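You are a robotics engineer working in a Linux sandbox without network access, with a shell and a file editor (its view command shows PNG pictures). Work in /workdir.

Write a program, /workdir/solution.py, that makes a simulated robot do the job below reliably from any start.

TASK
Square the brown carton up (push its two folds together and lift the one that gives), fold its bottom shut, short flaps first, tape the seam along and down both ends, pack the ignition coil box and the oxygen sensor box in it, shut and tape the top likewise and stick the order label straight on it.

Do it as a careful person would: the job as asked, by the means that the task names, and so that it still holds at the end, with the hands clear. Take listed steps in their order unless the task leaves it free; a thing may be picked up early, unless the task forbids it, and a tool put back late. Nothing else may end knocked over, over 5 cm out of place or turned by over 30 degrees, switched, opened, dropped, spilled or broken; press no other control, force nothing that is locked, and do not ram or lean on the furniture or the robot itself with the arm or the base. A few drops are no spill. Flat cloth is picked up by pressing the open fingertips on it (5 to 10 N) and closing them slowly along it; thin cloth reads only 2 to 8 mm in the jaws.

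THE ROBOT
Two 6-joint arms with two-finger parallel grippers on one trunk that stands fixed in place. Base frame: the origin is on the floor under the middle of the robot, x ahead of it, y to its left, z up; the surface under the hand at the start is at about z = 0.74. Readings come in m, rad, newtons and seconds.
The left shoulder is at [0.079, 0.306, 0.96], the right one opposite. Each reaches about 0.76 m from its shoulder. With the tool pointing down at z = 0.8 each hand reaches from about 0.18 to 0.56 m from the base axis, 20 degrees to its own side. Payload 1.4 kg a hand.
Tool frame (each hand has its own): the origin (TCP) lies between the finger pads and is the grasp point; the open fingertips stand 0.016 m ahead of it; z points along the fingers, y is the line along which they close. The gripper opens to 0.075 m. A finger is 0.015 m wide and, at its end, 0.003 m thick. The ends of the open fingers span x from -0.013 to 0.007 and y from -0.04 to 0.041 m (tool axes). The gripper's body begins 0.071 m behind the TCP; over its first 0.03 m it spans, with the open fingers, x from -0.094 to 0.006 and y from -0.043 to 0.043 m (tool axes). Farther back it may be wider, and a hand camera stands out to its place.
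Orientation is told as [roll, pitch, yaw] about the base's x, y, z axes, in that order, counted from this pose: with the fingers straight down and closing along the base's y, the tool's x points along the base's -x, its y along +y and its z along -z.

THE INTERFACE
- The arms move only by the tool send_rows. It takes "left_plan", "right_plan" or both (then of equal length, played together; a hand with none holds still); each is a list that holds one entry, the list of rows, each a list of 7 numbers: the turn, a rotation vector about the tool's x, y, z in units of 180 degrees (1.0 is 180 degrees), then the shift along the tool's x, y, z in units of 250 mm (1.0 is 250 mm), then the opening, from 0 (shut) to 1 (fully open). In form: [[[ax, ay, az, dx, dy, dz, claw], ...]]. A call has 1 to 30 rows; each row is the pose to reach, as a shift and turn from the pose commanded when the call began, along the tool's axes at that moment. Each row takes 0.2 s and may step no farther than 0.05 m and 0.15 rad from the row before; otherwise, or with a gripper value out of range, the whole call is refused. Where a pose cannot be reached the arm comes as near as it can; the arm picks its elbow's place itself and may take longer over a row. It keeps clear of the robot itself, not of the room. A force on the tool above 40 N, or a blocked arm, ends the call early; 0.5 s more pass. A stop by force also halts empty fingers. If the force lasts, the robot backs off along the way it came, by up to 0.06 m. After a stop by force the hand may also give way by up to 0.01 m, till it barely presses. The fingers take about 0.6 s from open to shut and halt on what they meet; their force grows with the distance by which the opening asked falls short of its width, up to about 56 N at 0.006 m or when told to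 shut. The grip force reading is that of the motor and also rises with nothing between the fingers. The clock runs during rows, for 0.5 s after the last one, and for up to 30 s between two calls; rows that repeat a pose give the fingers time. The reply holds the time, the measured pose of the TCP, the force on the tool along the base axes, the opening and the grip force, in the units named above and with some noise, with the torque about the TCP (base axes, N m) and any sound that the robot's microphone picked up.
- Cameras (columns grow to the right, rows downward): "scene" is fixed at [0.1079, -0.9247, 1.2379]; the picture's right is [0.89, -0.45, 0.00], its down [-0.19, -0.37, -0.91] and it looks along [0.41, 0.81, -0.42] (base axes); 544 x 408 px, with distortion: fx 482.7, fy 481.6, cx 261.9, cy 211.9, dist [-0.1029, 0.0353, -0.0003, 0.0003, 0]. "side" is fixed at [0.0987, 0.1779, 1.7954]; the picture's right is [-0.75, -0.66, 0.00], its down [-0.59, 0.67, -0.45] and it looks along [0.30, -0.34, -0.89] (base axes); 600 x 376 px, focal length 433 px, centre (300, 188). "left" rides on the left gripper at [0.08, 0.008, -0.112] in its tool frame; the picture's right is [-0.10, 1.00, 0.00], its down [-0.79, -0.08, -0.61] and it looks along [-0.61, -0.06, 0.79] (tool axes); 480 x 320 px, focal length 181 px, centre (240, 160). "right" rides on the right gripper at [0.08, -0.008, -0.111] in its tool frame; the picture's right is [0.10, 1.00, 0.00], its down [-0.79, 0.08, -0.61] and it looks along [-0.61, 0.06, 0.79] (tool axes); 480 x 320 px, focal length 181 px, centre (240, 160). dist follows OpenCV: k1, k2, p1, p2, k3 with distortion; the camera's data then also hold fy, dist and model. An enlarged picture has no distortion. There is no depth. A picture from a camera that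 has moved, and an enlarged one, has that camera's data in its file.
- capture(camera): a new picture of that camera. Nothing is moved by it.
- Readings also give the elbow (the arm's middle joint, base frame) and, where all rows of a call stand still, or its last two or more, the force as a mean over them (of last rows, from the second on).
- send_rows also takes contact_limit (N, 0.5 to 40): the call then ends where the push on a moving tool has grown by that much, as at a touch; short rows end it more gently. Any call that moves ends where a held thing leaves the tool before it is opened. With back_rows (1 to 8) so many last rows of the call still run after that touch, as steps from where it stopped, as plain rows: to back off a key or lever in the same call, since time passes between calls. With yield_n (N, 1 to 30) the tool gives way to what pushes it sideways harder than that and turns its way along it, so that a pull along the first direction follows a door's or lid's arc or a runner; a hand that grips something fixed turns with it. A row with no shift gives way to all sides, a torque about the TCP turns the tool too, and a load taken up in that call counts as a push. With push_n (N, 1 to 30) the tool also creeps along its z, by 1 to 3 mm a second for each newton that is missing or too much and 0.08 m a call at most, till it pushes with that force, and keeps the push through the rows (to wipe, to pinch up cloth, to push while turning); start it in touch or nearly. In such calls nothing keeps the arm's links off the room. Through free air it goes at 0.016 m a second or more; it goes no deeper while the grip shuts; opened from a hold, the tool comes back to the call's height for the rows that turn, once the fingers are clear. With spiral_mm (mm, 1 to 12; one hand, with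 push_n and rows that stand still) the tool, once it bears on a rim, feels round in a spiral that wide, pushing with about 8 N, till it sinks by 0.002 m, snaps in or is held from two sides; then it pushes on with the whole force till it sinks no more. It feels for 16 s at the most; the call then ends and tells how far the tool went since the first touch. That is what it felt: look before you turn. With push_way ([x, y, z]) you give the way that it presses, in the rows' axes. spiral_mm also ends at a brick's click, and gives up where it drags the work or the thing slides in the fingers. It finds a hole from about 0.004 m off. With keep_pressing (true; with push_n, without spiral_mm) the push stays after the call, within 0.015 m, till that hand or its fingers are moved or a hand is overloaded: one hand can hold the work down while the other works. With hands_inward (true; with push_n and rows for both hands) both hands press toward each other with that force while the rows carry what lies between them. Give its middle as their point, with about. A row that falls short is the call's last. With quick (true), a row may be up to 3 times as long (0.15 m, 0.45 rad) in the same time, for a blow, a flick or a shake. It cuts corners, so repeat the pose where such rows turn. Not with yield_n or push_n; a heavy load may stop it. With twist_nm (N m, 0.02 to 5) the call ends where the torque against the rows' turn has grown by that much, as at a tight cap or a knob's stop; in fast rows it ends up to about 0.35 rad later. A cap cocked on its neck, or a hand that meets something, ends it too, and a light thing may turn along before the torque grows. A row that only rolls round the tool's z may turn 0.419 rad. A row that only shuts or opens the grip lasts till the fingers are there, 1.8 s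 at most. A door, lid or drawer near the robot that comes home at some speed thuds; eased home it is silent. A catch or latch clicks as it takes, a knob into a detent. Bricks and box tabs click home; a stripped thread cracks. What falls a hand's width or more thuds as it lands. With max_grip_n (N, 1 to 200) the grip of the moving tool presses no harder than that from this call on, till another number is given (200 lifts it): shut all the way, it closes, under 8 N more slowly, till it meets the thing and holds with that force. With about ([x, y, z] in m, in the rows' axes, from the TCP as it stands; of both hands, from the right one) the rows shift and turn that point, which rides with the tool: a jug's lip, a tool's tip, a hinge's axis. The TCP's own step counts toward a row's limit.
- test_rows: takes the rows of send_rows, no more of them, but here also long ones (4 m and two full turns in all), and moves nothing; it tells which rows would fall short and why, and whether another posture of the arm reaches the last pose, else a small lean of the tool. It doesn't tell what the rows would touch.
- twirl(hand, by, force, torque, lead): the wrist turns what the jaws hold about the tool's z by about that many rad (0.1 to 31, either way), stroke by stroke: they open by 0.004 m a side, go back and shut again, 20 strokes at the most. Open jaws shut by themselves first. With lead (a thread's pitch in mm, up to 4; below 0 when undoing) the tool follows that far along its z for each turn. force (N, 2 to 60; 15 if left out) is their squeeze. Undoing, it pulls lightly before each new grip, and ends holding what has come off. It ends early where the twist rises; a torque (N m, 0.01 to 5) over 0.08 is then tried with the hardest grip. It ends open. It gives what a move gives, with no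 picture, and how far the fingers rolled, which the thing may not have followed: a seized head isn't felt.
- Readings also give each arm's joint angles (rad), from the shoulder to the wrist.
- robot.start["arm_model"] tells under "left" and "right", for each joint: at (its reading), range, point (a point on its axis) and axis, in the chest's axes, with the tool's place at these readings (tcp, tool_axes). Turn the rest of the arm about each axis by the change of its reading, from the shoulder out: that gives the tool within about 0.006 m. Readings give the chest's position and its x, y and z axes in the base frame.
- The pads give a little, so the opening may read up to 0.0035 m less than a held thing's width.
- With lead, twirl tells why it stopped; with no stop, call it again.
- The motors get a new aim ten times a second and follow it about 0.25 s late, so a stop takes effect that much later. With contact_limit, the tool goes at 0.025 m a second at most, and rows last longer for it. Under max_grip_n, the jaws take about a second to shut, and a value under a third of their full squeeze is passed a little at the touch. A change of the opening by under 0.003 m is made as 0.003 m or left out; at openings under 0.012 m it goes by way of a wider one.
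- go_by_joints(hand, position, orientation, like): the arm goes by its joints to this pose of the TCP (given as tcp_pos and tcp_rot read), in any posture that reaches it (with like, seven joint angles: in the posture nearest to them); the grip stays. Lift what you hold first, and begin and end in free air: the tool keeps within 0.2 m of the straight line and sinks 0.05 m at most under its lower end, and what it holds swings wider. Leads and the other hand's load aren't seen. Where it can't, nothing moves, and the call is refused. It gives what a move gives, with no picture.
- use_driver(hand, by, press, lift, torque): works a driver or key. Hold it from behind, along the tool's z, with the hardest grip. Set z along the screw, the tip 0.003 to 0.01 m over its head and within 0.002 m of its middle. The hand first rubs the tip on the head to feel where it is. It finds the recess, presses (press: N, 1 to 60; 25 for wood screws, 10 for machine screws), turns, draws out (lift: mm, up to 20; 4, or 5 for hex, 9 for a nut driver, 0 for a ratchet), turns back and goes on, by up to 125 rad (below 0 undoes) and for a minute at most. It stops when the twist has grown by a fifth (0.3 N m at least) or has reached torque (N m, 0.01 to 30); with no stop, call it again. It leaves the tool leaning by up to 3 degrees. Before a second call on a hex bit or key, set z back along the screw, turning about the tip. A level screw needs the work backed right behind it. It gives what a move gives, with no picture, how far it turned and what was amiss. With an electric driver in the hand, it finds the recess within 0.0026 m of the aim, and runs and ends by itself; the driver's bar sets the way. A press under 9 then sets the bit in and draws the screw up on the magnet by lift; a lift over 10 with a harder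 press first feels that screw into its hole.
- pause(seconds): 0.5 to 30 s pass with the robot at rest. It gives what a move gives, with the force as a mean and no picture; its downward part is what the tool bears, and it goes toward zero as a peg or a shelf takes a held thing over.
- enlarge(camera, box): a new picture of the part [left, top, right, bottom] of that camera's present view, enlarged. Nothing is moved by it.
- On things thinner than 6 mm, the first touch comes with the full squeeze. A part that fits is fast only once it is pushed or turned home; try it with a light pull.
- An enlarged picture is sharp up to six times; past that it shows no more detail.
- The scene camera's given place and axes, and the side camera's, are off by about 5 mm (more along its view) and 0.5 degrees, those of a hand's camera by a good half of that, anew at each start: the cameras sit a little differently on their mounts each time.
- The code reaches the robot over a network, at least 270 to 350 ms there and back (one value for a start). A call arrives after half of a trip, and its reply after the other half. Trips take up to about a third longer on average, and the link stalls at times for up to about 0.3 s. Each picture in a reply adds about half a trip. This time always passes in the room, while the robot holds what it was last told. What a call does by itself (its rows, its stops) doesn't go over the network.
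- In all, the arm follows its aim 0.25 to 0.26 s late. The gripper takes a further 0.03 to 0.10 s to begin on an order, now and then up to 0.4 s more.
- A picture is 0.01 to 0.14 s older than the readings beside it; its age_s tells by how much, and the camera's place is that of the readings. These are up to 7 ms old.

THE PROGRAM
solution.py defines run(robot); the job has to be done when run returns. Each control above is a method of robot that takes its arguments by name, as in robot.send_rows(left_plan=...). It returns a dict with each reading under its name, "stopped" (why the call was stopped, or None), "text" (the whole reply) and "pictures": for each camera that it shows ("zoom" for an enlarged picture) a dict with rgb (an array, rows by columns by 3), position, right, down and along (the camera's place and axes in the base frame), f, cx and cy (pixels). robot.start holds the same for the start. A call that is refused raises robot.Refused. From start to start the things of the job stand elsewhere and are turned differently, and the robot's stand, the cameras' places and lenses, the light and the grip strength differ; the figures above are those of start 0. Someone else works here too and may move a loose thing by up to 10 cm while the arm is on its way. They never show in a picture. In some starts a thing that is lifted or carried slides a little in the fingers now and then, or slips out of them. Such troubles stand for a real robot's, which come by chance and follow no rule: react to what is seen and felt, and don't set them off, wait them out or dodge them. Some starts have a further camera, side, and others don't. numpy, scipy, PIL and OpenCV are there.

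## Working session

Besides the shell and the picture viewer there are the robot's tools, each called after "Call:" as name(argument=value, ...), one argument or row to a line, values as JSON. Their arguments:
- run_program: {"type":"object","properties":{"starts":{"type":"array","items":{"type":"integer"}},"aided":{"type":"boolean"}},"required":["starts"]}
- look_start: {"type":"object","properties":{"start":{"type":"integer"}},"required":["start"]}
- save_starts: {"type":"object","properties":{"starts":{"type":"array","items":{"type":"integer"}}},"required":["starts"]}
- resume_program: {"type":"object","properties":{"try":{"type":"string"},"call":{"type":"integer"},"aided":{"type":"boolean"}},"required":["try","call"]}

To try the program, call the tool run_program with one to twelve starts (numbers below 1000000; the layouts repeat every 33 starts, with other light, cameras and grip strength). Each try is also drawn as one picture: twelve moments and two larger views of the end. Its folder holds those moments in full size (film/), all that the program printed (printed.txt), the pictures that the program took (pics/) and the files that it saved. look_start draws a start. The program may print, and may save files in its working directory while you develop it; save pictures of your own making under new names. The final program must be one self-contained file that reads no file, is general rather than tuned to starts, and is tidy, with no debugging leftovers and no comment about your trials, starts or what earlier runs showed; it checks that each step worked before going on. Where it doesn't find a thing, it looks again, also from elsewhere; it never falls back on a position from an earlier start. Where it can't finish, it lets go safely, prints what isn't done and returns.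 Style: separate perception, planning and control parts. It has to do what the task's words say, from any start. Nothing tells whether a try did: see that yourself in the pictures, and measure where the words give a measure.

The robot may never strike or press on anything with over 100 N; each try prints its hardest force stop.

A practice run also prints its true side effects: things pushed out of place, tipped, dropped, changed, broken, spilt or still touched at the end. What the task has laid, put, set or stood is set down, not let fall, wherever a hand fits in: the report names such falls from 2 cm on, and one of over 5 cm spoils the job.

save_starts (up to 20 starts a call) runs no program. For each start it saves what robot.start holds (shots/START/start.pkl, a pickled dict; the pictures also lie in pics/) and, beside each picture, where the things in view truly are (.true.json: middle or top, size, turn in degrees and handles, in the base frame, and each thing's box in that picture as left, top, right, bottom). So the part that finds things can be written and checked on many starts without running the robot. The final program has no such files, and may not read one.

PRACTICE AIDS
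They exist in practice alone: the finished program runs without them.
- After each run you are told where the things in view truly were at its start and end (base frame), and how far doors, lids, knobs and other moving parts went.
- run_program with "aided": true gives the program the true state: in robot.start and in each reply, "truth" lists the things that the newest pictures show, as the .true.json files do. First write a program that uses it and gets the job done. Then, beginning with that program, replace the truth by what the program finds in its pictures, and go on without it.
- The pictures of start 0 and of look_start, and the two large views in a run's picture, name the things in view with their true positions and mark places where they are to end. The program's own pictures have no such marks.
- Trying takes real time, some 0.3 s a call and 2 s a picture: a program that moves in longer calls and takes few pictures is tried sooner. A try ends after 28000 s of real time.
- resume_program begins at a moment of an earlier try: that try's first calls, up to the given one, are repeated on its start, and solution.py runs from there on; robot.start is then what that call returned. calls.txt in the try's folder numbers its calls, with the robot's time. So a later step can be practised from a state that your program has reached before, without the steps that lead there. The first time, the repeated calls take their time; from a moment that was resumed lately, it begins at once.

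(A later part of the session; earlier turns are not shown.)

```bash
cd /workdir && cat exp/drop.py && wc -l src/*.py && cat tools/batch.sh tools/build.sh
```

```text
STOP = 4
def extra(job):
    k = int(job.rig.robot.start['left_tcp_pos'][0] * 1e4); rng = np.random.default_rng(k); job.patience = 99
    right, gun = job.right, job.gun
    job.watch(job.left)
    top = flat_pose(job.spot[0], -0.105, rad(52), TABLE + HEIGHT + FLAP)
    def ready():
        job.right_gun()
        if not job.gun_ready(gun.frame, 0.03): job.park_gun()
    def where(s):
        job.rig.robot.capture(camera='scene'); g = TRUTH['red tape gun']; log('   %s GUN' % s, mm(g['centre']), g['yaw'], g['tilt'], mm(g['handles'][0]), DEV['t'] - g['when'])
    _send = Rig.send
    def send(self, orders, **o):
        if right not in orders: return _send(self, orders, **o)
        Rig.send = _send; rows = orders[right]; i = int(rng.integers(len(rows) // 2, len(rows))); rows = rows[:i + 2].copy(); rows[i:, 6] = 0.05
        log('DROP at row', i, 'of', len(orders[right]))
        try: _send(self, {right: rows}, **o)
        finally: self.relax(right); right.load = None; self.pause(0.5)
        raise Setback('test drop')
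    for n in range(9):
        if time.time() - BEGUN > 1200: break
        try:
            if n == k % 2:
                log('TEST FLIP')
                places = list(itertools.product((0.42, 0.46, 0.5), (-0.62, -0.66), np.radians(range(-30, 180, 15))))
                job.carry(gun, [right], lambda: (T @ gun.rolled(gun.STANCES[2]) for T in free_places(gun, places, job.blocks(gun), job.edge)))
                job.slide(right, gun, 0.055 * gun.frame[:3, 1], gun.tops + 0.014 * Y) if k % 4 < 2 else None
            else:
                job.take(right, gun, job.gun_grasp()); Rig.send = send
                job.travel(right, Taping(shifted(top, -Z * FLAP * (n % 2)), right.grasp).onto_first_end()[0])
        except Setback as e: log('PRINT test', e)
        where('FALLEN'); job.recover()
        ok = job.attempt('ready', ready); where('RESULT %s' % ok)
        if not ok: break
   176 src/a_geom.py
   342 src/b_things.py
   490 src/c_vision.py
   233 src/d_plan.py
   250 src/d_strokes.py
   155 src/e_control.py
   634 src/f_job.py
  2280 total
#!/bin/bash
cd /workdir; tools/build.sh 'RETRY=True; cv2.setNumThreads(1); LIMIT=4500' $1; sed -i 's/self.patience = \[\], 24/self.patience = [], 7/' solution.py; grep -c "patience = \[\], 7" solution.py; python3 -m pyflakes solution.py 2>/dev/null | grep -v "imported but\|redefinition" | head; date
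#!/bin/bash
# build.sh 'python config lines' [exp file]
cd /workdir; (cat src/*.py exp/dev.py; [ -n "$2" ] && cat exp/$2.py; echo "$1") > solution.py; python3 -m py_compile solution.py
```

```bash
cd /workdir && cat src/d_plan.py
```

```text
FINGER_BALLS = 14


def hand_balls(width):
    """Balls (x, y, z, radius) in the tool frame that cover the gripper and its camera."""
    finger = [(0.002, 0.001, 0.011, 0.006), (-0.006, 0.003, -0.004, 0.011), (-0.01, 0.007, -0.025, 0.016),
              (-0.03, 0.006, -0.025, 0.012), (-0.01, 0.012, -0.052, 0.02), (-0.048, 0.01, -0.048, 0.015),
              (-0.083, 0.01, -0.06, 0.015)]
    balls = [(x, s * (y + width / 2), z, r) for x, y, z, r in finger for s in (1, -1)]
    balls += [(x, y, -0.076, 0.016) for x in (-0.008, -0.044, -0.08) for y in (-0.03, 0, 0.03)]
    balls += [(-0.044, 0, -0.11, 0.033), (-0.044, 0, -0.166, 0.04), (0.01, 0, -0.123, 0.012), (0.045, 0, -0.123, 0.012),
              (0.085, 0, -0.123, 0.024)]
    return np.array(balls)


def arm_balls(kin, Q, balls):
    """Centres (postures x balls x 3) and radii of the balls that cover an arm and what it carries."""
    (shoulder, elbow, wrist, centre), R, tcp = kin.chain(Q)
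    across = np.cross(Z, (shoulder - kin.base) / kin.offset)
    motor = np.cross(across, (wrist - centre) / kin.link)
    links = [elbow + (wrist - elbow) * s for s in (0, 0.25, 0.5, 0.75, 1)] + [(shoulder + elbow) / 2, centre + motor * 0.035, centre + motor * 0.072]
    centres = np.concatenate([np.stack(links, 1), np.einsum('nij,mj->nmi', R, balls[:, :3]) + tcp[:, None]], 1)
    return centres, np.r_[0.055, 0.04, 0.04, 0.04, 0.045, 0.045, 0.035, 0.036, balls[:, 3]]


def clearance(kin, Q, balls, blocks, other=None, floor=TABLE):
    """For each posture, the least gap to the table, the trunk, the upper arm, the blocks and the other arm's balls."""
    P, r = arm_balls(kin, np.atleast_2d(Q), balls)
    gaps = [P[..., 2] - floor] + [b.distance(P) for b in TRUNK + list(blocks)]
    for s in (0.25, 0.5, 0.75, 1):
        upper = P[:, :1] * (1 - s) + kin.base * s
        gaps.append(np.linalg.norm(P - upper, axis=2) - 0.045 + (np.arange(len(r)) < 6))
    if other is not None:
        gaps.append((cdist(P.reshape(-1, 3), other[0][0]) - other[1]).min(1).reshape(P.shape[:2]))
    return (np.min(gaps, 0) - r).min(1)


def arms_gap(*sweeps):
    """The least gap between two arms, each given as a hand and the aims that it passes."""
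    (P, r), (Q, s) = (arm_balls(hand.kin, [hand.kin.ik(aim.T)[0] for aim in aims], hand.balls()) for hand, aims in sweeps)
    return min((cdist(p, q) - r[:, None] - s).min() for p in P for q in Q)


def route(kin, q0, q1, room, margin=0.035):
    """A short, smooth way between two postures that keeps the margin where it can; room(Q) gives the gaps."""
    s = (0.5 + 0.5 * np.sin(np.linspace(-1.2, 1.2, 31)) / math.sin(1.2))[:, None]
    line = q0 + (q1 - q0) * s
    ends = room(line[[0, -1]])
    want = np.minimum(margin, np.minimum(ends[0] + 0.15 * s, ends[1] + 0.15 * (1 - s)))[:, 0]
    if np.all(room(line) >= want - 0.003):
        return line
    low, high = np.minimum(kin.range[:, 0] + 0.06, line.min(0)), np.maximum(kin.range[:, 1] - 0.06, line.max(0))
    low[2] = min(0.75, line[:, 2].min())
    bumps = np.sin(math.pi * s * (1, 2, 3)) / (1, 2, 3)
    rng, best = np.random.default_rng(0), np.zeros((3, 6))
    for spread in (0.4, 0.3, 0.2, 0.15, 0.1, 0.07, 0.05):
        bends = best + rng.normal(size=(70, 3, 6)) * spread * rng.uniform(0, 1.5, (70, 1, 1))
        bends[0] = best
        Q = np.clip(line + bumps @ bends, low, high)
        short = np.maximum(0, want - room(Q.reshape(-1, 6)).reshape(len(Q), -1))
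        tool = kin.chain(Q.reshape(-1, 6))[2].reshape(len(Q), -1, 3)
        cost = sum(np.linalg.norm(np.diff(path, axis=1), axis=2).sum(1) for path in (Q, 3 * tool)) + 20 * short.sum(1) + 150 * short.max(1)
        best, way = bends[cost.argmin()], Q[cost.argmin()]
    return way


def paced(kin, way):
    """Postures along a way, a row apart, that slow down at both ends."""
    poses = [kin.fk(q) for q in way]
    rows = np.cumsum([0] + [max(np.divide(gap(A, B), (0.042, 0.125))) + 1e-6 for A, B in zip(poses, poses[1:])])
    steps = np.r_[0.5, np.ones(math.ceil(rows[-1] - 1)), 0.5]
    return np.column_stack([np.interp(np.cumsum(steps) / steps.sum() * rows[-1], rows, c) for c in way.T])


TIP, OPEN, NONE = vec(0.002, 0, 0.016), 0.075, np.zeros(3)


class Setback(Exception):
    """A step did not go as planned."""


class Aim:
    """A true pose of the tool, what it exerts there, its opening, and the share of its load that it bears."""

    def __init__(self, T, force=NONE, at=TIP, torque=NONE, width=None, bears=1.0):
        self.T, self.width, self.bears = T, width, bears
        self.wrench = np.r_[force, np.cross(T[:3, :3] @ at, force) + torque]

    def but(self, **changes):
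        aim = Aim(self.T)
        vars(aim).update(vars(self), **changes)
        return aim

    def towards(self, goal, s):
        goal = goal.but(width=self.width) if goal.width is None else goal
        mixed = {name: getattr(self, name) * (1 - s) + getattr(goal, name) * s for name in ('wrench', 'width', 'bears')}
        return self.but(T=blend(self.T, goal.T, s), **mixed)


def touch(F, axes, point, force=NONE, at=TIP, torque=NONE, **more):
    """The aim that puts a point of the tool at a place; the axes, the place and the forces are in the frame F."""
    return Aim(F @ pose(axes, point - axes @ at), F[:3, :3] @ force, at, F[:3, :3] @ torque, **more)


def reachable(hand, strokes, want=0.06, blocks=None, touching=FINGER_BALLS):
    """The first of these strokes that the hand can make with room to spare, else the one that comes nearest.

    With blocks given, all of the arm but the balls that may be touching has to stay clear of them.
    """
    tried = []
    for stroke in strokes:
        room = hand.margin(stroke) / want
        if blocks is not None and room > 0:
            gaps = clearance(hand.kin, [hand.kin.ik(aim.T)[0] for aim in stroke], hand_balls(0)[touching:], blocks)
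            room = min(room, math.exp(gaps.min() / 0.015 - 1))
        tried.append((room, -len(tried), stroke))
        if room > 1:
            break
    return max(tried)[2]


def eased(hand, aim, at=TIP):
    """The aim, leaned away from the shoulder as far as is needed to reach it."""
    side, tried = np.cross(aim.T[:3, 3] - hand.kin.base, Z), []
    for angle in range(0, 60, 2):
        R = rot(side, rad(angle)) @ aim.T[:3, :3]
        leaned = aim.but(T=pose(R, apply(aim.T, at) - R @ at))
        tried.append((hand.posture(leaned)[2][:4].min(), -angle, leaned))
        if tried[-1][0] > 0.065:
            break
    return max(tried)[2]


def above(hand, T, height, **more):
    return eased(hand, Aim(shifted(T, Z * height), **more))


VIEWS = (((0.2, 0.22), (0.5, 0.1), (0.2, -0.42), (0.5, -0.42)), ((0.25, 0.05), (0.55, -0.1), (0.25, -0.5), (0.6, -0.3)),
         ((0.38, 0.3), (0.6, 0.1), (0.3, -0.25), (0.55, -0.2)), ((0.3, 0.1), (0.45, 0.25), (0.36, -0.55), (0.55, -0.55)))


def viewpoint(hand, eye, target):
    """The aim with which the hand's camera looks at the target past the fingertips, from as near the eye as it can."""
    def view(place):
        axes = tool_axes(target - place, hand.kin.base - target - Z) @ rot(Y, rad(15))
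        return [touch(np.eye(4), axes, place, at=vec(0.08, 0, -0.112), width=OPEN)]
    shifts = sorted(itertools.product((0, -0.04, 0.04, -0.08, 0.08), repeat=3), key=np.linalg.norm)
    return reachable(hand, (view(eye + shift) for shift in shifts), 0.1)[0]


def overlook(hand, thing):
    place = thing.frame[:3, 3]
    return viewpoint(hand, place + (hand.kin.base - place) * (0.4, 0.4, 0) + 0.42 * Z, place)


def lookouts(hand, target):
    """An aim from which the hand's camera sees the target, and the same swung ever farther to the hand's own side."""
    eye, way = (vec(0.3, 0.22, 1.16), Z) if hand.side == 'left' else (vec(0.25, -0.48, 1.16), -Z)
    aim, shoulder = viewpoint(hand, eye, target), hand.kin.base
    return [aim.but(T=pose(R, shoulder - R @ shoulder) @ aim.T) for R in (rot(way, turn) for turn in np.arange(0, 1.1, 0.15))]


def backed_off(T):
    return shifted(T, -0.045 * T[:3, 2])


def can_grasp(hand, T, blocks, room=0.006):
    q, margin = hand.kin.ik(T)
    standing = [block for block in blocks if block.T[2, 3] > TABLE + 0.01]
    return (margin > 0.05 and clearance(hand.kin, q, hand_balls(OPEN), standing, floor=TABLE + 0.006 - room)[0] > room
            and hand.margin([Aim(T, 3 * Z), Aim(shifted(T, 0.015 * Z), 3 * Z)]) > 0.03 and hand.margin([above(hand, backed_off(T), 0.04)]) > 0)


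def lies_on_table(thing, T, edge):
    return apply(inv(edge) @ T, thing.parts[0].corners)[:, 0].min() > 0.025


def free_places(thing, places, blocks, edge):
    """Those of the places (x, y, yaw) where the thing lies well on the table, and is lowered clear of the blocks."""
    for place in places:
        T = flat_pose(*place)
        P = apply(T, [thing.balls[:, :3], thing.balls[:, :3] + 0.05 * Z])
        if lies_on_table(thing, T, edge) and all((block.distance(P) - thing.balls[:, 3]).min() > 0.02 for block in blocks):
            yield T


LEANS = -10, 10, -25, -40, -52


def grasps(thing, hands, T, blocks, room=0.006):
    """The hands and grasps that fit the thing where it lies at T."""
    for lean, hand, turned in itertools.product(LEANS, hands, (True, False)):
        grasp = thing.grasp(thing.handle, lean, turned)
        if grasp is not None and can_grasp(hand, T @ grasp, blocks, room):
            yield hand, grasp


def plan_carry(thing, hands, places, blocks):
    """A hand, a grasp and one of the places, such that the hand can take the thing there; else None."""
    places = list(itertools.islice(places, 400))
    for hand, grasp in grasps(thing, hands, thing.frame, blocks):
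        for place in places:
            if can_grasp(hand, place @ grasp, blocks, 0.015):
                return hand, grasp, place


def plan_slide(thing, hands, blocks, edge):
    """The least shift by which the thing slides past the blocks to where a hand can grasp it; else None."""
    def room(shift):
        P = np.add(apply(thing.frame, thing.balls[:, :3]), np.linspace(0, shift, 9)[:, None])
        return min((block.distance(P) - thing.balls[:, 3]).min() for block in blocks)
    shifts = sorted(grid(both(0.32), both(0.32), 0.02, 0).reshape(-1, 3), key=np.linalg.norm)[9:]
    for T in free_places(thing, thing.state[:3] + shifts, blocks, edge):
        shift = T[:3, 3] - thing.frame[:3, 3]
        if room(shift) >= min(0, room(NONE) - 0.002) and all(any(grasps(thing, hands, shifted(T, -d), blocks, 0.015)) for d in (0, shift / 4)):
            return shift


def plan_drag(thing, hands, blocks, edge):
    """A hand, a grasp and a shift that draw the thing nearer by one end, or else away from the trunk; else None."""
    def drags():
        for lean, hand, end in itertools.product(LEANS, hands, thing.ends):
            shift = thing.frame[:3, 0] * math.copysign(0.07, end[0])
            if unit(hand.kin.base - apply(thing.frame, end)) @ shift > 0.035:
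                yield hand, grasp_at(vec(end[0] * 0.85, *thing.handle[1:]), lean, end[0] < 0), shift
        for tilt, lean, hand, turned in itertools.product((-18, 18, -28, 28), LEANS[:2], hands, (True, False)):
            if thing.state[0] < 0.3:
                yield hand, nudged(grasp_at(thing.handle, lean, turned), np.r_[NONE, X * rad(tilt)]), X * 0.04
    for hand, grasp, shift in drags():
        if lies_on_table(thing, shifted(thing.frame, shift), edge) and all(can_grasp(hand, shifted(thing.frame @ grasp, d), blocks) for d in (0, shift)):
            return hand, grasp, shift
```

```bash
cd /workdir && sed -n 1,330p src/f_job.py
```

```text
def succeeds(name, action, *arguments):
    try:
        action(*arguments)
    except Setback as setback:
        print('Trying to %s: %s' % (name, setback))
        return False
    return True


class Job:
    """The steps of the job; each looks first, acts, and checks what came of it."""

    def __init__(self, robot):
        calibration = Calibration()
        self.rig = Rig(robot, calibration)
        self.eyes = Eyes(robot, self.rig.hands, calibration)
        self.left, self.right = self.rig.hands
        self.carton, self.gun, self.feeder, self.leaflet = Carton(), Gun(), Feeder(), Leaflet()
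        self.items = [Item('ignition coil box', (0.15, 0.052, 0.045), 'blue', 2.5), Item('oxygen sensor box', (0.11, 0.045, 0.04), 'green', 1.2)]
        self.label = None
        self.on_table, self.patience = [], 24
        self.edge, self.flat_spot, self.spot = None, None, vec(0.42, -0.14)

    def steps(self):
        def closing(end):
            return [('fold the right %s flap' % end, self.fold_short, RIGHT), ('fold the left %s flap' % end, self.fold_short, LEFT),
                    ('fold the front %s flap' % end, self.fold_long, FRONT), ('fold the back %s flap' % end, self.fold_long, BACK),
                    ('tape the ' + end, self.tape)]
        return [('find the things', self.survey), ('lay the gun ready', self.park_gun), ('make room', self.make_room),
                ('draw the carton near', self.slide_carton), ('square the carton up', self.square_up),
                ('stand it on end', self.stand_up, Carton.BOTTOM_UP), *closing('bottom'),
                ('lay the carton down', self.lay_down), ('stand it upright', self.stand_up, Carton.UPRIGHT),
                ('pack the first box', self.pack), ('pack the second box', self.pack),
                *closing('top'), ('lay the label on', self.lay_label), ('press the label down', self.press_label),
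                ('put the gun back', self.return_gun)]

    def blocks(self, *without):
        return [block for thing in self.on_table if thing not in (*without, self.left.load, self.right.load) for block in thing.blocks()]

    def go(self, hand, *aims, step=0.008, within=1.0, **options):
        self.make_way(hand, aims)
        self.rig.move({hand: aims}, step, **options)
        if gap(hand.pose, hand.aim.T)[0] > within:
            raise Setback('something holds the %s hand back' % hand.side)

    def go_both(self, strokes, **options):
        self.rig.move({hand: [eased(hand, aim) for aim in aims] for hand, aims in zip(self.rig.hands, strokes)}, **options)

    def travel(self, hand, aim):
        self.make_way(hand, [aim])
        self.rig.travel(hand, aim, self.blocks() + [BEYOND])

    def make_way(self, hand, aims):
        other = self.rig.other(hand)
        if other.idle and arms_gap((hand, aims), (other, [other.aim])) < 0.05:
            self.watch(other, aims)

    def watch(self, hand, other_aims=()):
        """Takes the hand out of the other's way, to where its camera sees the carton."""
        other = self.rig.other(hand)
        for aim in lookouts(hand, vec(*self.spot, TABLE + 0.1)):
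            if arms_gap((hand, [aim]), (other, [other.aim, *other_aims])) > 0.08:
                break
        if max(gap(aim.T, hand.aim.T)) > 0.05:
            self.rig.travel(hand, aim, self.blocks())
        hand.idle = True

    def see(self, thing, *spread):
        pictures = self.eyes.pictures(thing, self.blocks(thing) if thing in self.on_table else [])
        if not self.eyes.locate(thing, thing.spread(*spread), pictures):
            raise Setback('the %s is not to be seen' % thing.name)
        return pictures

    def confirm(self, thing, *spread):
        """A last look at a thing for which a hand stands ready."""
        before = thing.frame
        self.see(thing, *spread)
        if not near(before, thing.frame, 0.03, 14):
            raise Setback('the %s has moved' % thing.name)

    def line_up(self, hand, stroke, thing, *spread):
        """Goes to where stroke() begins, and plans it anew after a last look at the thing."""
        self.travel(hand, stroke()[0])
        self.confirm(thing, *spread)
        aims = stroke()
        if not near(aims[0].T, hand.aim.T, 0.06, 25):
            self.travel(hand, aims[0])
        return aims

    def check_grasp(self, hand, thing, *spread):
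        """Sees the hand's load beside the thing, and notes how it now sits in the jaws."""
        held, before = Held(hand), hand.grasp
        pictures = [self.eyes.picture(camera, self.blocks(thing)) for camera in self.eyes.first]
        if not self.eyes.match([thing, held], [thing.spread(*spread)], pictures):
            raise Setback('the %s is not to be seen beside the %s' % (held.name, thing.name))
        hand.grasp = held.seat
        if not near(before, hand.grasp, 0.012, 8):
            raise Setback('the %s has slid in the jaws' % held.name)

    def look_round(self, things):
        """Looks over the table from ever more sides until these things are found."""
        def found(thing):
            if thing in self.on_table:
                return self.eyes.locate(thing, thing.spread(0.01, 0.08, *thing.play), pictures)
            return self.eyes.find(thing, pictures)
        pictures = []
        for count, views in enumerate(VIEWS):
            for hand, eye, target in zip(self.rig.hands, views[::2], views[1::2]):
                self.rig.travel(hand, viewpoint(hand, vec(*eye, 1.18), vec(*target, TABLE)), self.blocks() + [Block(np.eye(4), (0, -1, 0), (1, 1, 0.85))])
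                hand.idle = True
            pictures = pictures[-4:] + [self.eyes.picture(camera) for camera in self.eyes.first]
            things = [thing for thing in things if not (count and found(thing))]
            if not things:
                return pictures
        raise Setback('the %s is not to be seen' % things[0].name)

    def let_go(self, hand):
        """Sets the hand's load down where it lay, or draws the hand back from what it touches."""
        if hand.load and hand.width > hand.load.width / 2 > hand.aim.width:
            self.go(hand, above(hand, hand.pose, max(0.05, min(0.15, 0.98 - hand.point()[2]))))
            self.put(hand, hand.load.frame)
        elif hand.point()[2] < 1.02 and not hand.idle:
            hand.load = None
            self.go(hand, Aim(hand.pose))
            self.rig.grip(hand, min(OPEN, hand.width + 0.02))
            self.go(hand, above(hand, shifted(hand.aim.T, -0.06 * hand.aim.T[:3, 2]), 0.015))
        hand.load = None

    def recover(self):
        """Both hands stop pushing, let go and withdraw, and everything is looked for anew."""
        hands = self.rig.hands
        succeeds('stop pushing', self.rig.slacken)
        for action in (self.let_go, self.watch, self.rig.relax):
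            waiting = hands
            for _ in range(3):
                waiting = [hand for hand in waiting if not succeeds('withdraw', action, hand)]
        if any(hand.load or not hand.idle for hand in hands):
            return False
        succeeds('look round', self.look_round, [thing for thing in self.on_table if not (thing is self.feeder and self.label)])
        return True

    def attempt(self, name, step, *arguments):
        for _ in range(7):
            if succeeds(name, step, *arguments):
                return True
            self.patience -= 1
            if not self.recover() or self.patience < 0:
                break
        return False

    def survey(self):
        things = [self.carton, *self.items, self.feeder, self.gun, self.leaflet]
        for hand in self.rig.hands:
            self.rig.relax(hand)
        pictures = self.look_round(things)
        self.eyes.match(things, [thing.spread(0.005, 0.03) for thing in things], pictures)
        self.on_table, self.edge = things, table_edge(pictures, things)
        self.choose_spot()

    def choose_spot(self):
        """Where the carton is worked on: well on the table, and with room for the left hand beside the feeder."""
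        def room(place):
            q = self.left.kin.ik(Squaring(place).left(0, out=0.015).T)[0]
            return min(0.01, clearance(self.left.kin, q, hand_balls(0), self.feeder.blocks(), floor=0)[0])
        depth = np.clip(0.1 - apply(inv(self.edge), (0, -0.15, TABLE))[0], 0.415, 0.445)
        self.spot = vec(depth, -0.14 - (depth - 0.415))
        self.flat_spot = max((flat_pose(min(depth, 0.43) - back, y, 0) for back in (0, 0.015) for y in (-0.2, -0.21, -0.22, -0.23)), key=room)

    def seize(self, hand, thing, grasp):
        """Grips the thing where it is seen to lie from just above."""
        self.travel(hand, above(hand, thing.frame @ grasp, 0.09, width=OPEN))
        self.confirm(thing, 0.008, 0.06)
        T = thing.frame @ grasp
        self.go(hand, above(hand, T, 0.045), Aim(T, bears=0), step=0.015, within=0.016, contact_limit=18)
        self.rig.grip(hand, 0, thing.squeeze)
        if not 0.75 < hand.width / thing.width < 1.2:
            raise Setback('the %s is not in the jaws' % thing.name)
        thing.note_home()
        return T

    def take(self, hand, thing, grasp):
        T = self.seize(hand, thing, grasp)
        hand.load, hand.grasp = thing, grasp
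        self.go(hand, above(hand, T, 0.008), above(hand, T, 0.03), step=0.012)

    def release(self, hand, width):
        self.rig.grip(hand, width)
        hand.load = None

    def put(self, hand, place):
        T, thing = place @ hand.grasp, hand.load
        self.travel(hand, above(hand, T, 0.03))
        self.go(hand, above(hand, T, 0.004), above(hand, T, -0.002, bears=0), within=0.025)
        thing.put(place)
        self.leave(hand, T)

    def leave(self, hand, T):
        self.release(hand, OPEN)
        self.go(hand, above(hand, backed_off(T), 0), above(hand, backed_off(T), 0.04), step=0.02)

    def carry(self, thing, hands, places):
        """Takes the thing to one of the places(); where no hand can, it is first drawn nearer."""
        for _ in range(4):
            plan = plan_carry(thing, hands, places(), self.blocks(thing))
            if plan:
                hand, grasp, place = plan
                self.watch(self.rig.other(hand))
                self.take(hand, thing, grasp)
                self.put(hand, place)
                return self.confirm(thing, 0.008, 0.06)
            self.draw_near(thing, hands)
        raise Setback('no hand can carry the %s' % thing.name)

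    def see_moved(self, hand, thing, change):
        thing.put(thing.frame @ change)
        self.travel(hand, overlook(hand, thing))
        self.see(thing, 0.015, 0.15)

    def push(self, hand, thing, stroke):
        self.watch(self.rig.other(hand))
        aims = self.line_up(hand, stroke, thing, 0.008, 0.06)
        thing.note_home()
        self.go(hand, *aims, step=0.01)

    def slide(self, hand, thing, shift, spots):
        def stroke():
            strokes = (dragging(hand, thing.frame, shifted(thing.frame, shift), spot, thing.weight) for spot in spots)
            return reachable(hand, strokes, 0.04, self.blocks(thing))
        self.push(hand, thing, stroke)

    def draw_near(self, thing, hands):
        """Drags the thing by one end, or slides it under a fingertip; a box that lies too far for that is hooked."""
        def hooking_stroke():
            return reachable(hand, (hooking(hand, thing, end, camera) for end in thing.ends for camera in (1, -1)), 0.04, blocks, 0)
        hands, blocks = sorted(hands, key=lambda hand: np.linalg.norm(thing.frame[:3, 3] - hand.kin.base)), self.blocks(thing)
        hand, grasp, shift = plan_drag(thing, hands, blocks, self.edge) or (hands[0], None, None)
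        inward = (hand.kin.base - thing.frame[:3, 3]) * (1, 1, 0)
        if grasp is not None:
            self.watch(self.rig.other(hand))
            self.go(hand, Aim(shifted(self.seize(hand, thing, grasp), shift)))
            self.leave(hand, hand.aim.T)
        elif thing is not self.gun and np.linalg.norm(inward) > 0.47:
            self.push(hand, thing, hooking_stroke)
            shift = thing.frame[:3, 1] * math.copysign(0.028, thing.frame[:3, 1] @ inward)
        else:
            shift = plan_slide(thing, hands, blocks, self.edge)
            if shift is None:
                raise Setback('the %s is hemmed in' % thing.name)
            self.slide(hand, thing, shift, thing.tops)
        self.see_moved(hand, thing, pose(np.eye(3), shift @ thing.frame[:3, :3]))

    def gun_grasp(self):
        return grasp_at(Gun.HANDLE, 15)

    def gun_ready(self, place, room):
        T = place @ self.gun_grasp()
        return self.right.margin([Aim(shifted(T, Z * 0.04), 5 * Z)]) > room and can_grasp(self.right, T, self.blocks(self.gun))

    def gun_places(self):
        """Places out of the carton's way, where the gun can be gripped with the camera toward its nose."""
        places = [np.r_[(x, y) - (rot(Z, rad(yaw)) @ Gun.ROLL)[:2], rad(yaw)]
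                  for x in np.arange(0.42, 0.53, 0.02) for y in np.arange(-0.69, -0.58, 0.02) for yaw in (25, 35, 45)]
        places.sort(key=lambda p: np.linalg.norm((p - self.gun.state[:3]) * (1, 1, 0.1)))
        return (T for T in free_places(self.gun, places, self.blocks(self.gun), self.edge) if self.gun_ready(T, 0.15))

    def park_gun(self):
        self.carry(self.gun, [self.right], self.gun_places)

    def topple_gun(self):
        """Tips the gun from the edge of its roll onto its plate, or the other way if only that has room."""
        gun = self.gun
        blocked = [not list(free_places(gun, [gun.state[:3] + side * 0.065 * gun.frame[:3, 1]], self.blocks(gun), self.edge)) for side in (-1, 1)]
        side = 1 if blocked == [True, False] else -1
        self.slide(self.right, gun, side * 0.055 * gun.frame[:3, 1], gun.tops + side * 0.014 * Y)
        turn = rot(X, -side * math.pi / 2)
        self.see_moved(self.right, gun, pose(turn, Gun.ROLL + side * 0.085 * Y - turn @ (*Gun.ROLL[:2], 0.055)))

    def right_gun(self):
        """Rolls a fallen gun from upside down onto its edge, and topples it from there."""
        def places(yaws=(60, -120)):
            spots = itertools.product((0.46, 0.42, 0.5), (-0.56, -0.6, -0.52), np.radians(yaws))
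            return free_places(gun, spots, self.blocks(gun), self.edge)

        def rolled_places():
            return (place @ gun.rolled(gun.ON_NOSE) @ inv(gun.rolled(gun.state[3:])) for place in places(range(0, -360, -15)))
        gun, hands = self.gun, [self.right]
        for _ in range(6):
            if gun.quarter_turns == 0:
                return
            if gun.quarter_turns == 1:
                self.topple_gun()
            else:
                self.carry(gun, hands, rolled_places if plan_carry(gun, hands, rolled_places(), self.blocks(gun)) else places)
        raise Setback('the tape gun does not lie on its plate')

    def return_gun(self):
        home = self.gun.home[:3]
        inward = unit(self.right.kin.base[:2] - home[:2])
        places = [flat_pose(*home + (*inward * shift, rad(turn))) for shift, turn in ((0, 0), (0.015, 0), (0.015, -10), (0.025, -17), (0.035, -21))]
        self.right_gun()
        if not near(self.gun.frame, places[0], 0.03, 14):
            self.carry(self.gun, [self.right], lambda: places)
        self.watch(self.right)

    def work_place(self, stance):
        return flat_pose(self.spot[0], -0.215, rad(12)) if stance == Carton.UPRIGHT else flat_pose(*self.spot, rad(20))

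    def places_near(self, item, blocks):
        places = np.array(list(itertools.product(np.arange(0.26, 0.65, 0.02), np.arange(-0.44, 0.37, 0.02), np.radians(range(-180, 180, 15)))))
        change = np.c_[places[:, :2] - item.state[:2], 0.05 * wrap(places[:, 2] - item.state[2])]
        return free_places(item, places[np.argsort(np.linalg.norm(change, axis=1))], self.blocks(item) + blocks, self.edge)

    def make_room(self):
        """Moves the items out of the way of the carton and of the hand at its left fold."""
        zones = [Block(self.flat_spot, (-0.15, -0.3, 0), (0.15, 0.2, 0.1)), Block(self.flat_spot, (-0.1, 0, 0), (0.1, 0.27, 0.1))]
        for item in sorted(self.items, key=lambda item: -item.state[1]):
            if min(zone.distance(apply(item.frame, item.balls[:, :3])).min() for zone in zones) < 0.03:
                self.carry(item, self.rig.hands, lambda: self.places_near(item, zones))

    def slide_carton(self):
        goal = self.flat_spot
        for _ in range(4):
            if near(self.carton.frame, goal, 0.02, 6):
                return
            own_side = np.clip(0.18 * self.carton.state[2], -0.09, 0.09)
            strokes = {hand: reachable(hand, (dragging(hand, self.carton.frame, goal, (x, y, 2 * BOARD))
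                                              for x in (own_side * np.sign(y), 0, -0.09, 0.09)), 0.03)
                       for hand, y in zip(self.rig.hands, (0.135, -0.115))}
```

```bash
cd /workdir && sed -n 330,640p src/f_job.py
```

```text
                       for hand, y in zip(self.rig.hands, (0.135, -0.115))}
            for hand, stroke in strokes.items():
                self.travel(hand, stroke[0])
            self.rig.move(strokes, 0.01)
            self.carton.put(goal)
            self.see(self.carton, 0.015, 0.1)
        raise Setback('the carton does not follow the fingers')

    def square_up(self):
        left, right, carton = self.left, self.right, self.carton
        if carton.opening > 65:
            return
        angle, down = (2, 3) if carton.opening < 8 else (carton.opening, 0)
        if down:
            self.slide_carton()
        stroke = Squaring(carton.frame)
        self.travel(left, eased(left, stroke.left(0, out=0.015, up=0.09)))
        self.travel(right, eased(right, stroke.right(angle, 0, 0, out=0.015, up=0.09)))
        self.confirm(carton, 0.006, 0.03)
        stroke = Squaring(carton.frame)
        self.go_both(stroke.meeting(angle, down), max_grip_n=15)
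        stroke.feel(left, right, angle)
        self.go_both(stroke.opening(angle))
        self.go(left, stroke.left(0, 24, 0.025, 0.03), stroke.left(0, 24, 0.05, 0.09), stroke.left(0, 24, 0.14, 0.14), step=0.025)
        carton.state[3] = rad(82)
        self.watch(left)
        self.go(right, *stroke.overbending())
        self.watch(right)
        self.see(carton, 0.012, 0.08, 0.2)
        if carton.opening < 65:
            raise Setback('the carton has not opened')

    def slide_tube(self):
        """Slides the lying tube between two fingertips to where its flap can be taken."""
        carton, goal = self.carton, flat_pose(self.spot[0] + 0.012, self.flat_spot[1, 3], rad(3))
        for _ in range(3):
            if near(carton.frame, shifted(goal, 0.015 * Y), 0.045, 14):
                return
            for hand in self.rig.hands:
                self.travel(hand, sliding(hand, carton.frame, goal)[0])
            self.confirm(carton, 0.008, 0.06, 0.04)
            self.rig.move({hand: sliding(hand, carton.frame, goal) for hand in self.rig.hands})
            carton.put(goal)
            self.see(carton, 0.015, 0.1, 0.1)
        raise Setback('the carton does not follow the fingers')

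    def stand_up(self, stance):
        """Stands the lying carton on its far end."""
        def stroke():
            start = carton.frame
            crease = apply(inv(start), carton.crease(BACK)[:3, 3])
            vault = vaulting(start, crease, shifted(end, (0.015, -0.015, 0)), HEIGHT + (BOARD if stance == carton.UPRIGHT else FLAP))
            return onto_upper_flap(start, crease) + [eased(right, aim, 0.05 * Z) for aim in vault]
        right, carton, end = self.right, self.carton, self.work_place(stance)
        if carton.stance == stance:
            return
        self.square_up()
        self.slide_tube()
        self.watch(self.left)
        self.make_way(right, stroke())
        aims = self.line_up(right, stroke, carton, 0.008, 0.06, 0.04)
        self.go(right, *aims[1:4], step=0.02, within=0.02)
        self.go(right, aims[4], step=0.004, max_grip_n=200)
        self.grip_board(right)
        carton.expect(stance, end)
        self.go(right, *aims[5:], step=0.01)
        self.rig.grip(right, 0.035)
        self.go(right, above(right, right.aim.T, 0.06), step=0.015)
        self.see(carton, 0.015, 0.12, 0.2, (0.05, 0.05, 0.1, 0.05))
        if carton.stance != stance:
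            raise Setback('the carton has fallen back')

    def grip_board(self, hand):
        self.rig.grip(hand, 0)
        if not 0.001 < hand.width < 0.007:
            raise Setback('the flap is not in the jaws')

    def see_flap(self, side):
        self.see(self.carton, 0.01, 0.08, 0.06, 0.04 + Carton.LOOSE * np.eye(4)[side])
        return self.carton.flaps[side]

    def fold_short(self, side):
        """Holds the flap bent well past flat, so that it springs back little."""
        right, carton = self.right, self.carton
        depth = 0.035 if carton.stance == carton.BOTTOM_UP else 0.031

        def stroke():
            return reachable(right, (ramping(right, carton.crease(side), depth, swivel) for swivel in (0, 6, -6, 12, -12, 18, -18)),
                             blocks=carton.part_blocks()[4:8:2])
        self.lead_carton(self.work_place(carton.stance))
        self.watch(self.left)
        aims = self.line_up(right, stroke, carton, 0.006, 0.04, 0.03, [0.04] * 4)
        self.go(right, *aims[:-4], rest=2)
        for _ in range(2):
            short = right.point()[2] - carton.crease(side)[2, 3] + depth
            if short > 0.005:
                self.go(right, right.aim.but(T=shifted(right.aim.T, -Z * 0.004)), step=0.002)
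        self.rig.pause(25)
        self.go(right, *aims[-4:], step=0.012)
        carton.state[3], carton.state[4 + side] = rad(88), rad(77)
        if self.see_flap(side) < 52:
            raise Setback('the flap has sprung back')

    def take_flap(self, strokes):
        """The left jaws take a long flap; strokes(pitch) gives the choices. Gives what remains of the stroke."""
        def stroke():
            return reachable(self.left, (s for pitch in range(5, 33, 3) for s in strokes(pitch)), 0.05, self.blocks(self.carton))
        aims = self.line_up(self.left, stroke, self.carton, 0.006, 0.04, 0.03, [0.04] * 4)
        self.go(self.left, *aims[:2], step=0.015, within=0.015)
        self.grip_board(self.left)
        return aims[2:]

    def leave_flap(self, aims):
        self.go(self.left, *aims[:-1])
        self.rig.grip(self.left, 0.022)
        self.go(self.left, aims[-1], step=0.015)

    def lead_carton(self, place, shift=0.04, turn=12):
        """Leads the carton to the place by a long flap, unless it is about there."""
        carton = self.carton
        for _ in range(3):
            if near(carton.frame, place, shift, turn):
                return
            self.watch(self.right)
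            self.leave_flap(self.take_flap(lambda pitch: [leading(carton.crease(side), carton.flaps[side], pitch, place @ inv(carton.frame))
                                                          for side in (BACK, FRONT)]))
            carton.put(place)
            self.see(carton, 0.01, 0.08, 0.06, [0.05] * 4)
        raise Setback('the carton does not follow the hand')

    def fold_long(self, side):
        """While the first long flap passes over the short ones, the right hand holds them down."""
        left, right, carton = self.left, self.right, self.carton
        self.lead_carton(self.work_place(carton.stance))
        if side == FRONT:
            self.travel(right, bridging(carton.top, 0.1))
        aims = self.take_flap(lambda pitch: [rolling_over(carton.crease(side), carton.flaps[side], pitch)])
        if side == FRONT:
            self.go(right, bridging(carton.top, 0.025), bridging(carton.top, -0.002, 2))
            self.go(left, *aims[:2], within=0.015)
            self.go(right, bridging(carton.top, 0.11), step=0.015)
            self.watch(right)
        self.go(left, *aims[1:4], within=0.015)
        self.go(left, *aims[4:-2])
        self.rig.pause(10)
        self.leave_flap(aims[-2:])
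        carton.state[[3, 4 + RIGHT, 4 + LEFT, 4 + side]] = np.radians((89, 87, 87, 44))
        if self.see_flap(side) < 35:
            raise Setback('the flap has sprung back')

    def tape(self):
        left, right, carton = self.left, self.right, self.carton
        ajar, place = max(carton.flaps[[FRONT, BACK]]) < 62, flat_pose(self.spot[0], -0.105, rad(52))
        self.right_gun()
        if not self.gun_ready(self.gun.frame, 0.03):
            self.park_gun()
        if ajar:
            self.lead_carton(place, 0.018, 4)
        elif not near(carton.frame, place, 0.025, 6):
            self.shove_carton(place, 0, 4)
        self.travel(left, eased(left, straddling(carton.top, 0.1)))
        self.take(right, self.gun, self.gun_grasp())
        self.travel(right, Taping(carton.top, right.grasp).onto_first_end()[0])
        self.check_grasp(right, carton, 0.006, 0.04, 0.01, [0.05] * 4)
        top, gun = carton.top, Taping(carton.top, right.grasp)
        self.go(left, *shutting(top, ajar), within=0.02)
        carton.state[3:] = math.pi / 2
        self.go(right, *gun.onto_first_end())
        gun.feel(right, Y)
        self.go(right, *gun.onto_top())
        gun.feel(right, Z)
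        self.go(right, *gun.to_middle(), within=0.025)
        self.go(left, *stepping_aside(top), step=0.015)
        self.go(right, *gun.to_corner())
        gun.feel(right, Z)
        self.go(right, *gun.round_corner(), within=0.02)
        self.go(left, steadying(top, 0.002, 18, 2))
        self.go(right, *gun.onto_second_end())
        gun.feel(right, Y)
        self.go(right, *gun.cutting())
        self.go(left, steadying(top, 0.002, 18))
        self.go(right, *gun.leaving(), step=0.012)
        self.go(left, steadying(top, 0.002), steadying(top, 0.05), eased(left, steadying(top @ pose(np.eye(3), (0.03, 0.12, 0)), 0.06)), step=0.015)
        self.put(right, next(self.gun_places(), self.gun.frame))
        self.check_tape()
        carton.taped = True

    def check_tape(self):
        top = self.carton.top
        self.watch(self.left)
        self.travel(self.right, viewpoint(self.right, apply(top, (-0.2, -0.28, 0.07)), apply(top, (-0.03, -0.2, -0.15))))
        contrast = tape_contrast(self.carton, self.see(self.carton, 0.01, 0.06))
        if (contrast < 0.12).any():
            raise Setback('a stretch of the seam is bare')

    def shove_carton(self, place, offset, push):
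        """Moves the shut carton between two fingertips, which stand so far off the middle of its end walls."""
        def stroke(hand):
            start, end = carton.top, place @ inv(carton.frame) @ carton.top
            rows = [(start, 0.03, 0.08), (start, 0.025), *[(blend(start, end, s), 0, 0, push) for s in np.linspace(0, 1, 7)], (end, 0.03), (end, 0.06, 0.05)]
            return [shoving(hand, offset, *row) for row in rows]
        carton = self.carton
        for hand in self.rig.hands:
            self.travel(hand, stroke(hand)[0])
        self.confirm(carton, 0.01, 0.06)
        self.rig.move({hand: stroke(hand)[1:] for hand in self.rig.hands})
        carton.put(place)

    def lay_down(self):
        """Lifts the carton between two fingertips, about which it swings onto its side."""
        def pinch(F, *rows, step=0.008):
            self.rig.move({hand: [pinching(hand, F, *row) for row in rows] for hand in self.rig.hands}, step)
        carton = self.carton
        if carton.stance != carton.BOTTOM_UP:
            return
        if carton.state[2] > rad(22):
            self.shove_carton(flat_pose(*carton.state[:2], rad(14)), 0.055, 1)
        for hand in self.rig.hands:
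            self.travel(hand, pinching(hand, carton.frame, -0.045, 0.16, 0.05))
        self.confirm(carton, 0.012, 0.1)
        start, end = carton.frame, flat_pose(self.spot[0], -0.125, rad(6))
        pinch(start, (-0.045, 0.12, 0.02), step=0.015)
        carton.expect(carton.ON_SIDE, end @ pose(np.eye(3), -Y * WIDTH / 2))
        pinch(start, (-0.045, 0.12, 0, 2), (-0.045, 0.12, 0, 8), (-0.02, 0.145, 0, 8), (0, 0.168, 0, 8), (0.02, 0.188, 0, 8), step=0.006)
        pinch(end, (0, 0.184, 0, 8), (0, 0.122, 0, 8), (0, 0.122), (0, 0.122, 0.025))
        pinch(end, (0, 0.2, 0.07), step=0.02)
        self.see(carton, 0.015, 0.1)
        if carton.stance != carton.ON_SIDE:
            raise Setback('the carton has fallen back')

    def pack(self):
        right, carton = self.right, self.carton
        items = [item for item in self.items if item in self.on_table]
        item = min(items, key=lambda i: np.linalg.norm(i.frame[:3, 3] - right.kin.base))
        grasps = [grasp_at(item.handle, Item.LEAN, turned) for turned in (False, True)]

        def ways(place, spare=0.0):
            return [g for g in grasps if right.kin.ik(shifted(place @ g, Z * 0.02))[1] > spare and can_grasp(right, place @ g, self.blocks(item))]

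        def stroke():
            ends = sorted((1, -1), key=lambda end: -end * right.aim.T[:3, 0] @ carton.frame[:3, 1])
            return reachable(right, (packing(right, item, carton.frame, len(items) == 2, end) for end in ends), blocks=carton.part_blocks())
        if not ways(item.frame, 0.1):
            self.carry(item, self.rig.hands, lambda: (T for T in self.places_near(item, []) if ways(T, 0.2)))
        self.watch(self.left)
        self.take(right, item, max(ways(item.frame), key=lambda g: right.kin.ik(item.frame @ g)[1]))
        down = self.line_up(right, stroke, carton, 0.006, 0.04, 0, [0.04] * 4)
        self.go(right, *down[:3], within=0.02)
        self.go(right, *down[3:], rest=2, within=0.025)
        self.release(right, item.width + 0.009)
        self.on_table.remove(item)
        self.go(right, *down[-2::-1], step=0.012)
        if area_inside(item, carton, self.see(carton, 0.008, 0.06, 0, [0.04] * 4)) < 0.3:
            self.on_table.append(item)
            raise Setback('the %s is not in the carton' % item.name)

    def label_place(self):
        return self.carton.top @ pose(rot(Z, -math.pi / 2), (-0.038, 0, BOARD / 2))

    def take_label(self):
        """Gives the way in which the left jaws hold it."""
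        left, feeder = self.left, self.feeder

        def source():
            return shifted(feeder.frame, Z * Feeder.HEIGHT)
        strokes = (lifting_label(source(), grasp) + laying_label(self.label_place(), grasp) for grasp in label_grasps())
        dab = self.right, [dabbing(self.right, self.label_place(), 0.035, 0)]
        grasp = inv(source()) @ reachable(left, (s for s in strokes if arms_gap((left, s[-1:]), dab) > 0.04), blocks=self.blocks())[2].T
        aims = self.line_up(left, lambda: lifting_label(source(), grasp), feeder, 0.006, 0.04)
        self.go(left, *aims[:3], within=0.012)
        self.rig.grip(left, 0)
        self.go(left, *aims[3:], step=0.012)
        return grasp

    def lay_label(self):
        """The left hand lays the label on till it lies straight, and lets go once the right hand has pressed its far end down."""
        left, right = self.left, self.right
        self.watch(right)
        if self.label and self.eyes.follow(self.label, self.label.spread(0.02, 0.2), self.eyes.pictures(self.label, [])):
            return
        grasp, label = self.take_label(), Label()
        self.label, place = label, self.label_place()
        self.travel(left, laying_label(place, grasp)[0])
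        for tries_left in (2, 1, 0):
            self.go(left, *laying_label(place, grasp)[1:3], step=0.006)
            self.travel(right, dabbing(right, self.label_place(), 0.085, 0.05))
            label.put(self.label_place())
            label.rise = rad(8)
            self.see(label, 0.01, 0.1)
            if near(label.frame, self.label_place(), 0.01, 2.5) or not tries_left:
                break
            self.go(left, *laying_label(place, grasp)[1::-1])
            place = self.label_place() @ inv(label.frame) @ place
        self.go(right, *[dabbing(right, label.frame, 0.035, *row) for row in ((0.025, 0), (0.002, 0), (0.002, 10))])
        self.go(left, *laying_label(place, grasp)[3:], step=0.006)
        self.watch(left)

    def press_label(self):
        right, label = self.right, self.label
        label.rise = 0
        if right.idle:
            self.travel(right, dabbing(right, label.frame, 0.04, 0.05))
        self.go(right, *[dabbing(right, label.frame, along, *row) for along in (0.04, 0.02, 0, -0.02, -0.04)
                         for row in ((0.015, 0), (0.002, 0), (0.002, 9), (0.002, 0), (0.015, 0))], dabbing(right, label.frame, 0.06, 0.08))
        self.see(label, 0.008, 0.05)
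```

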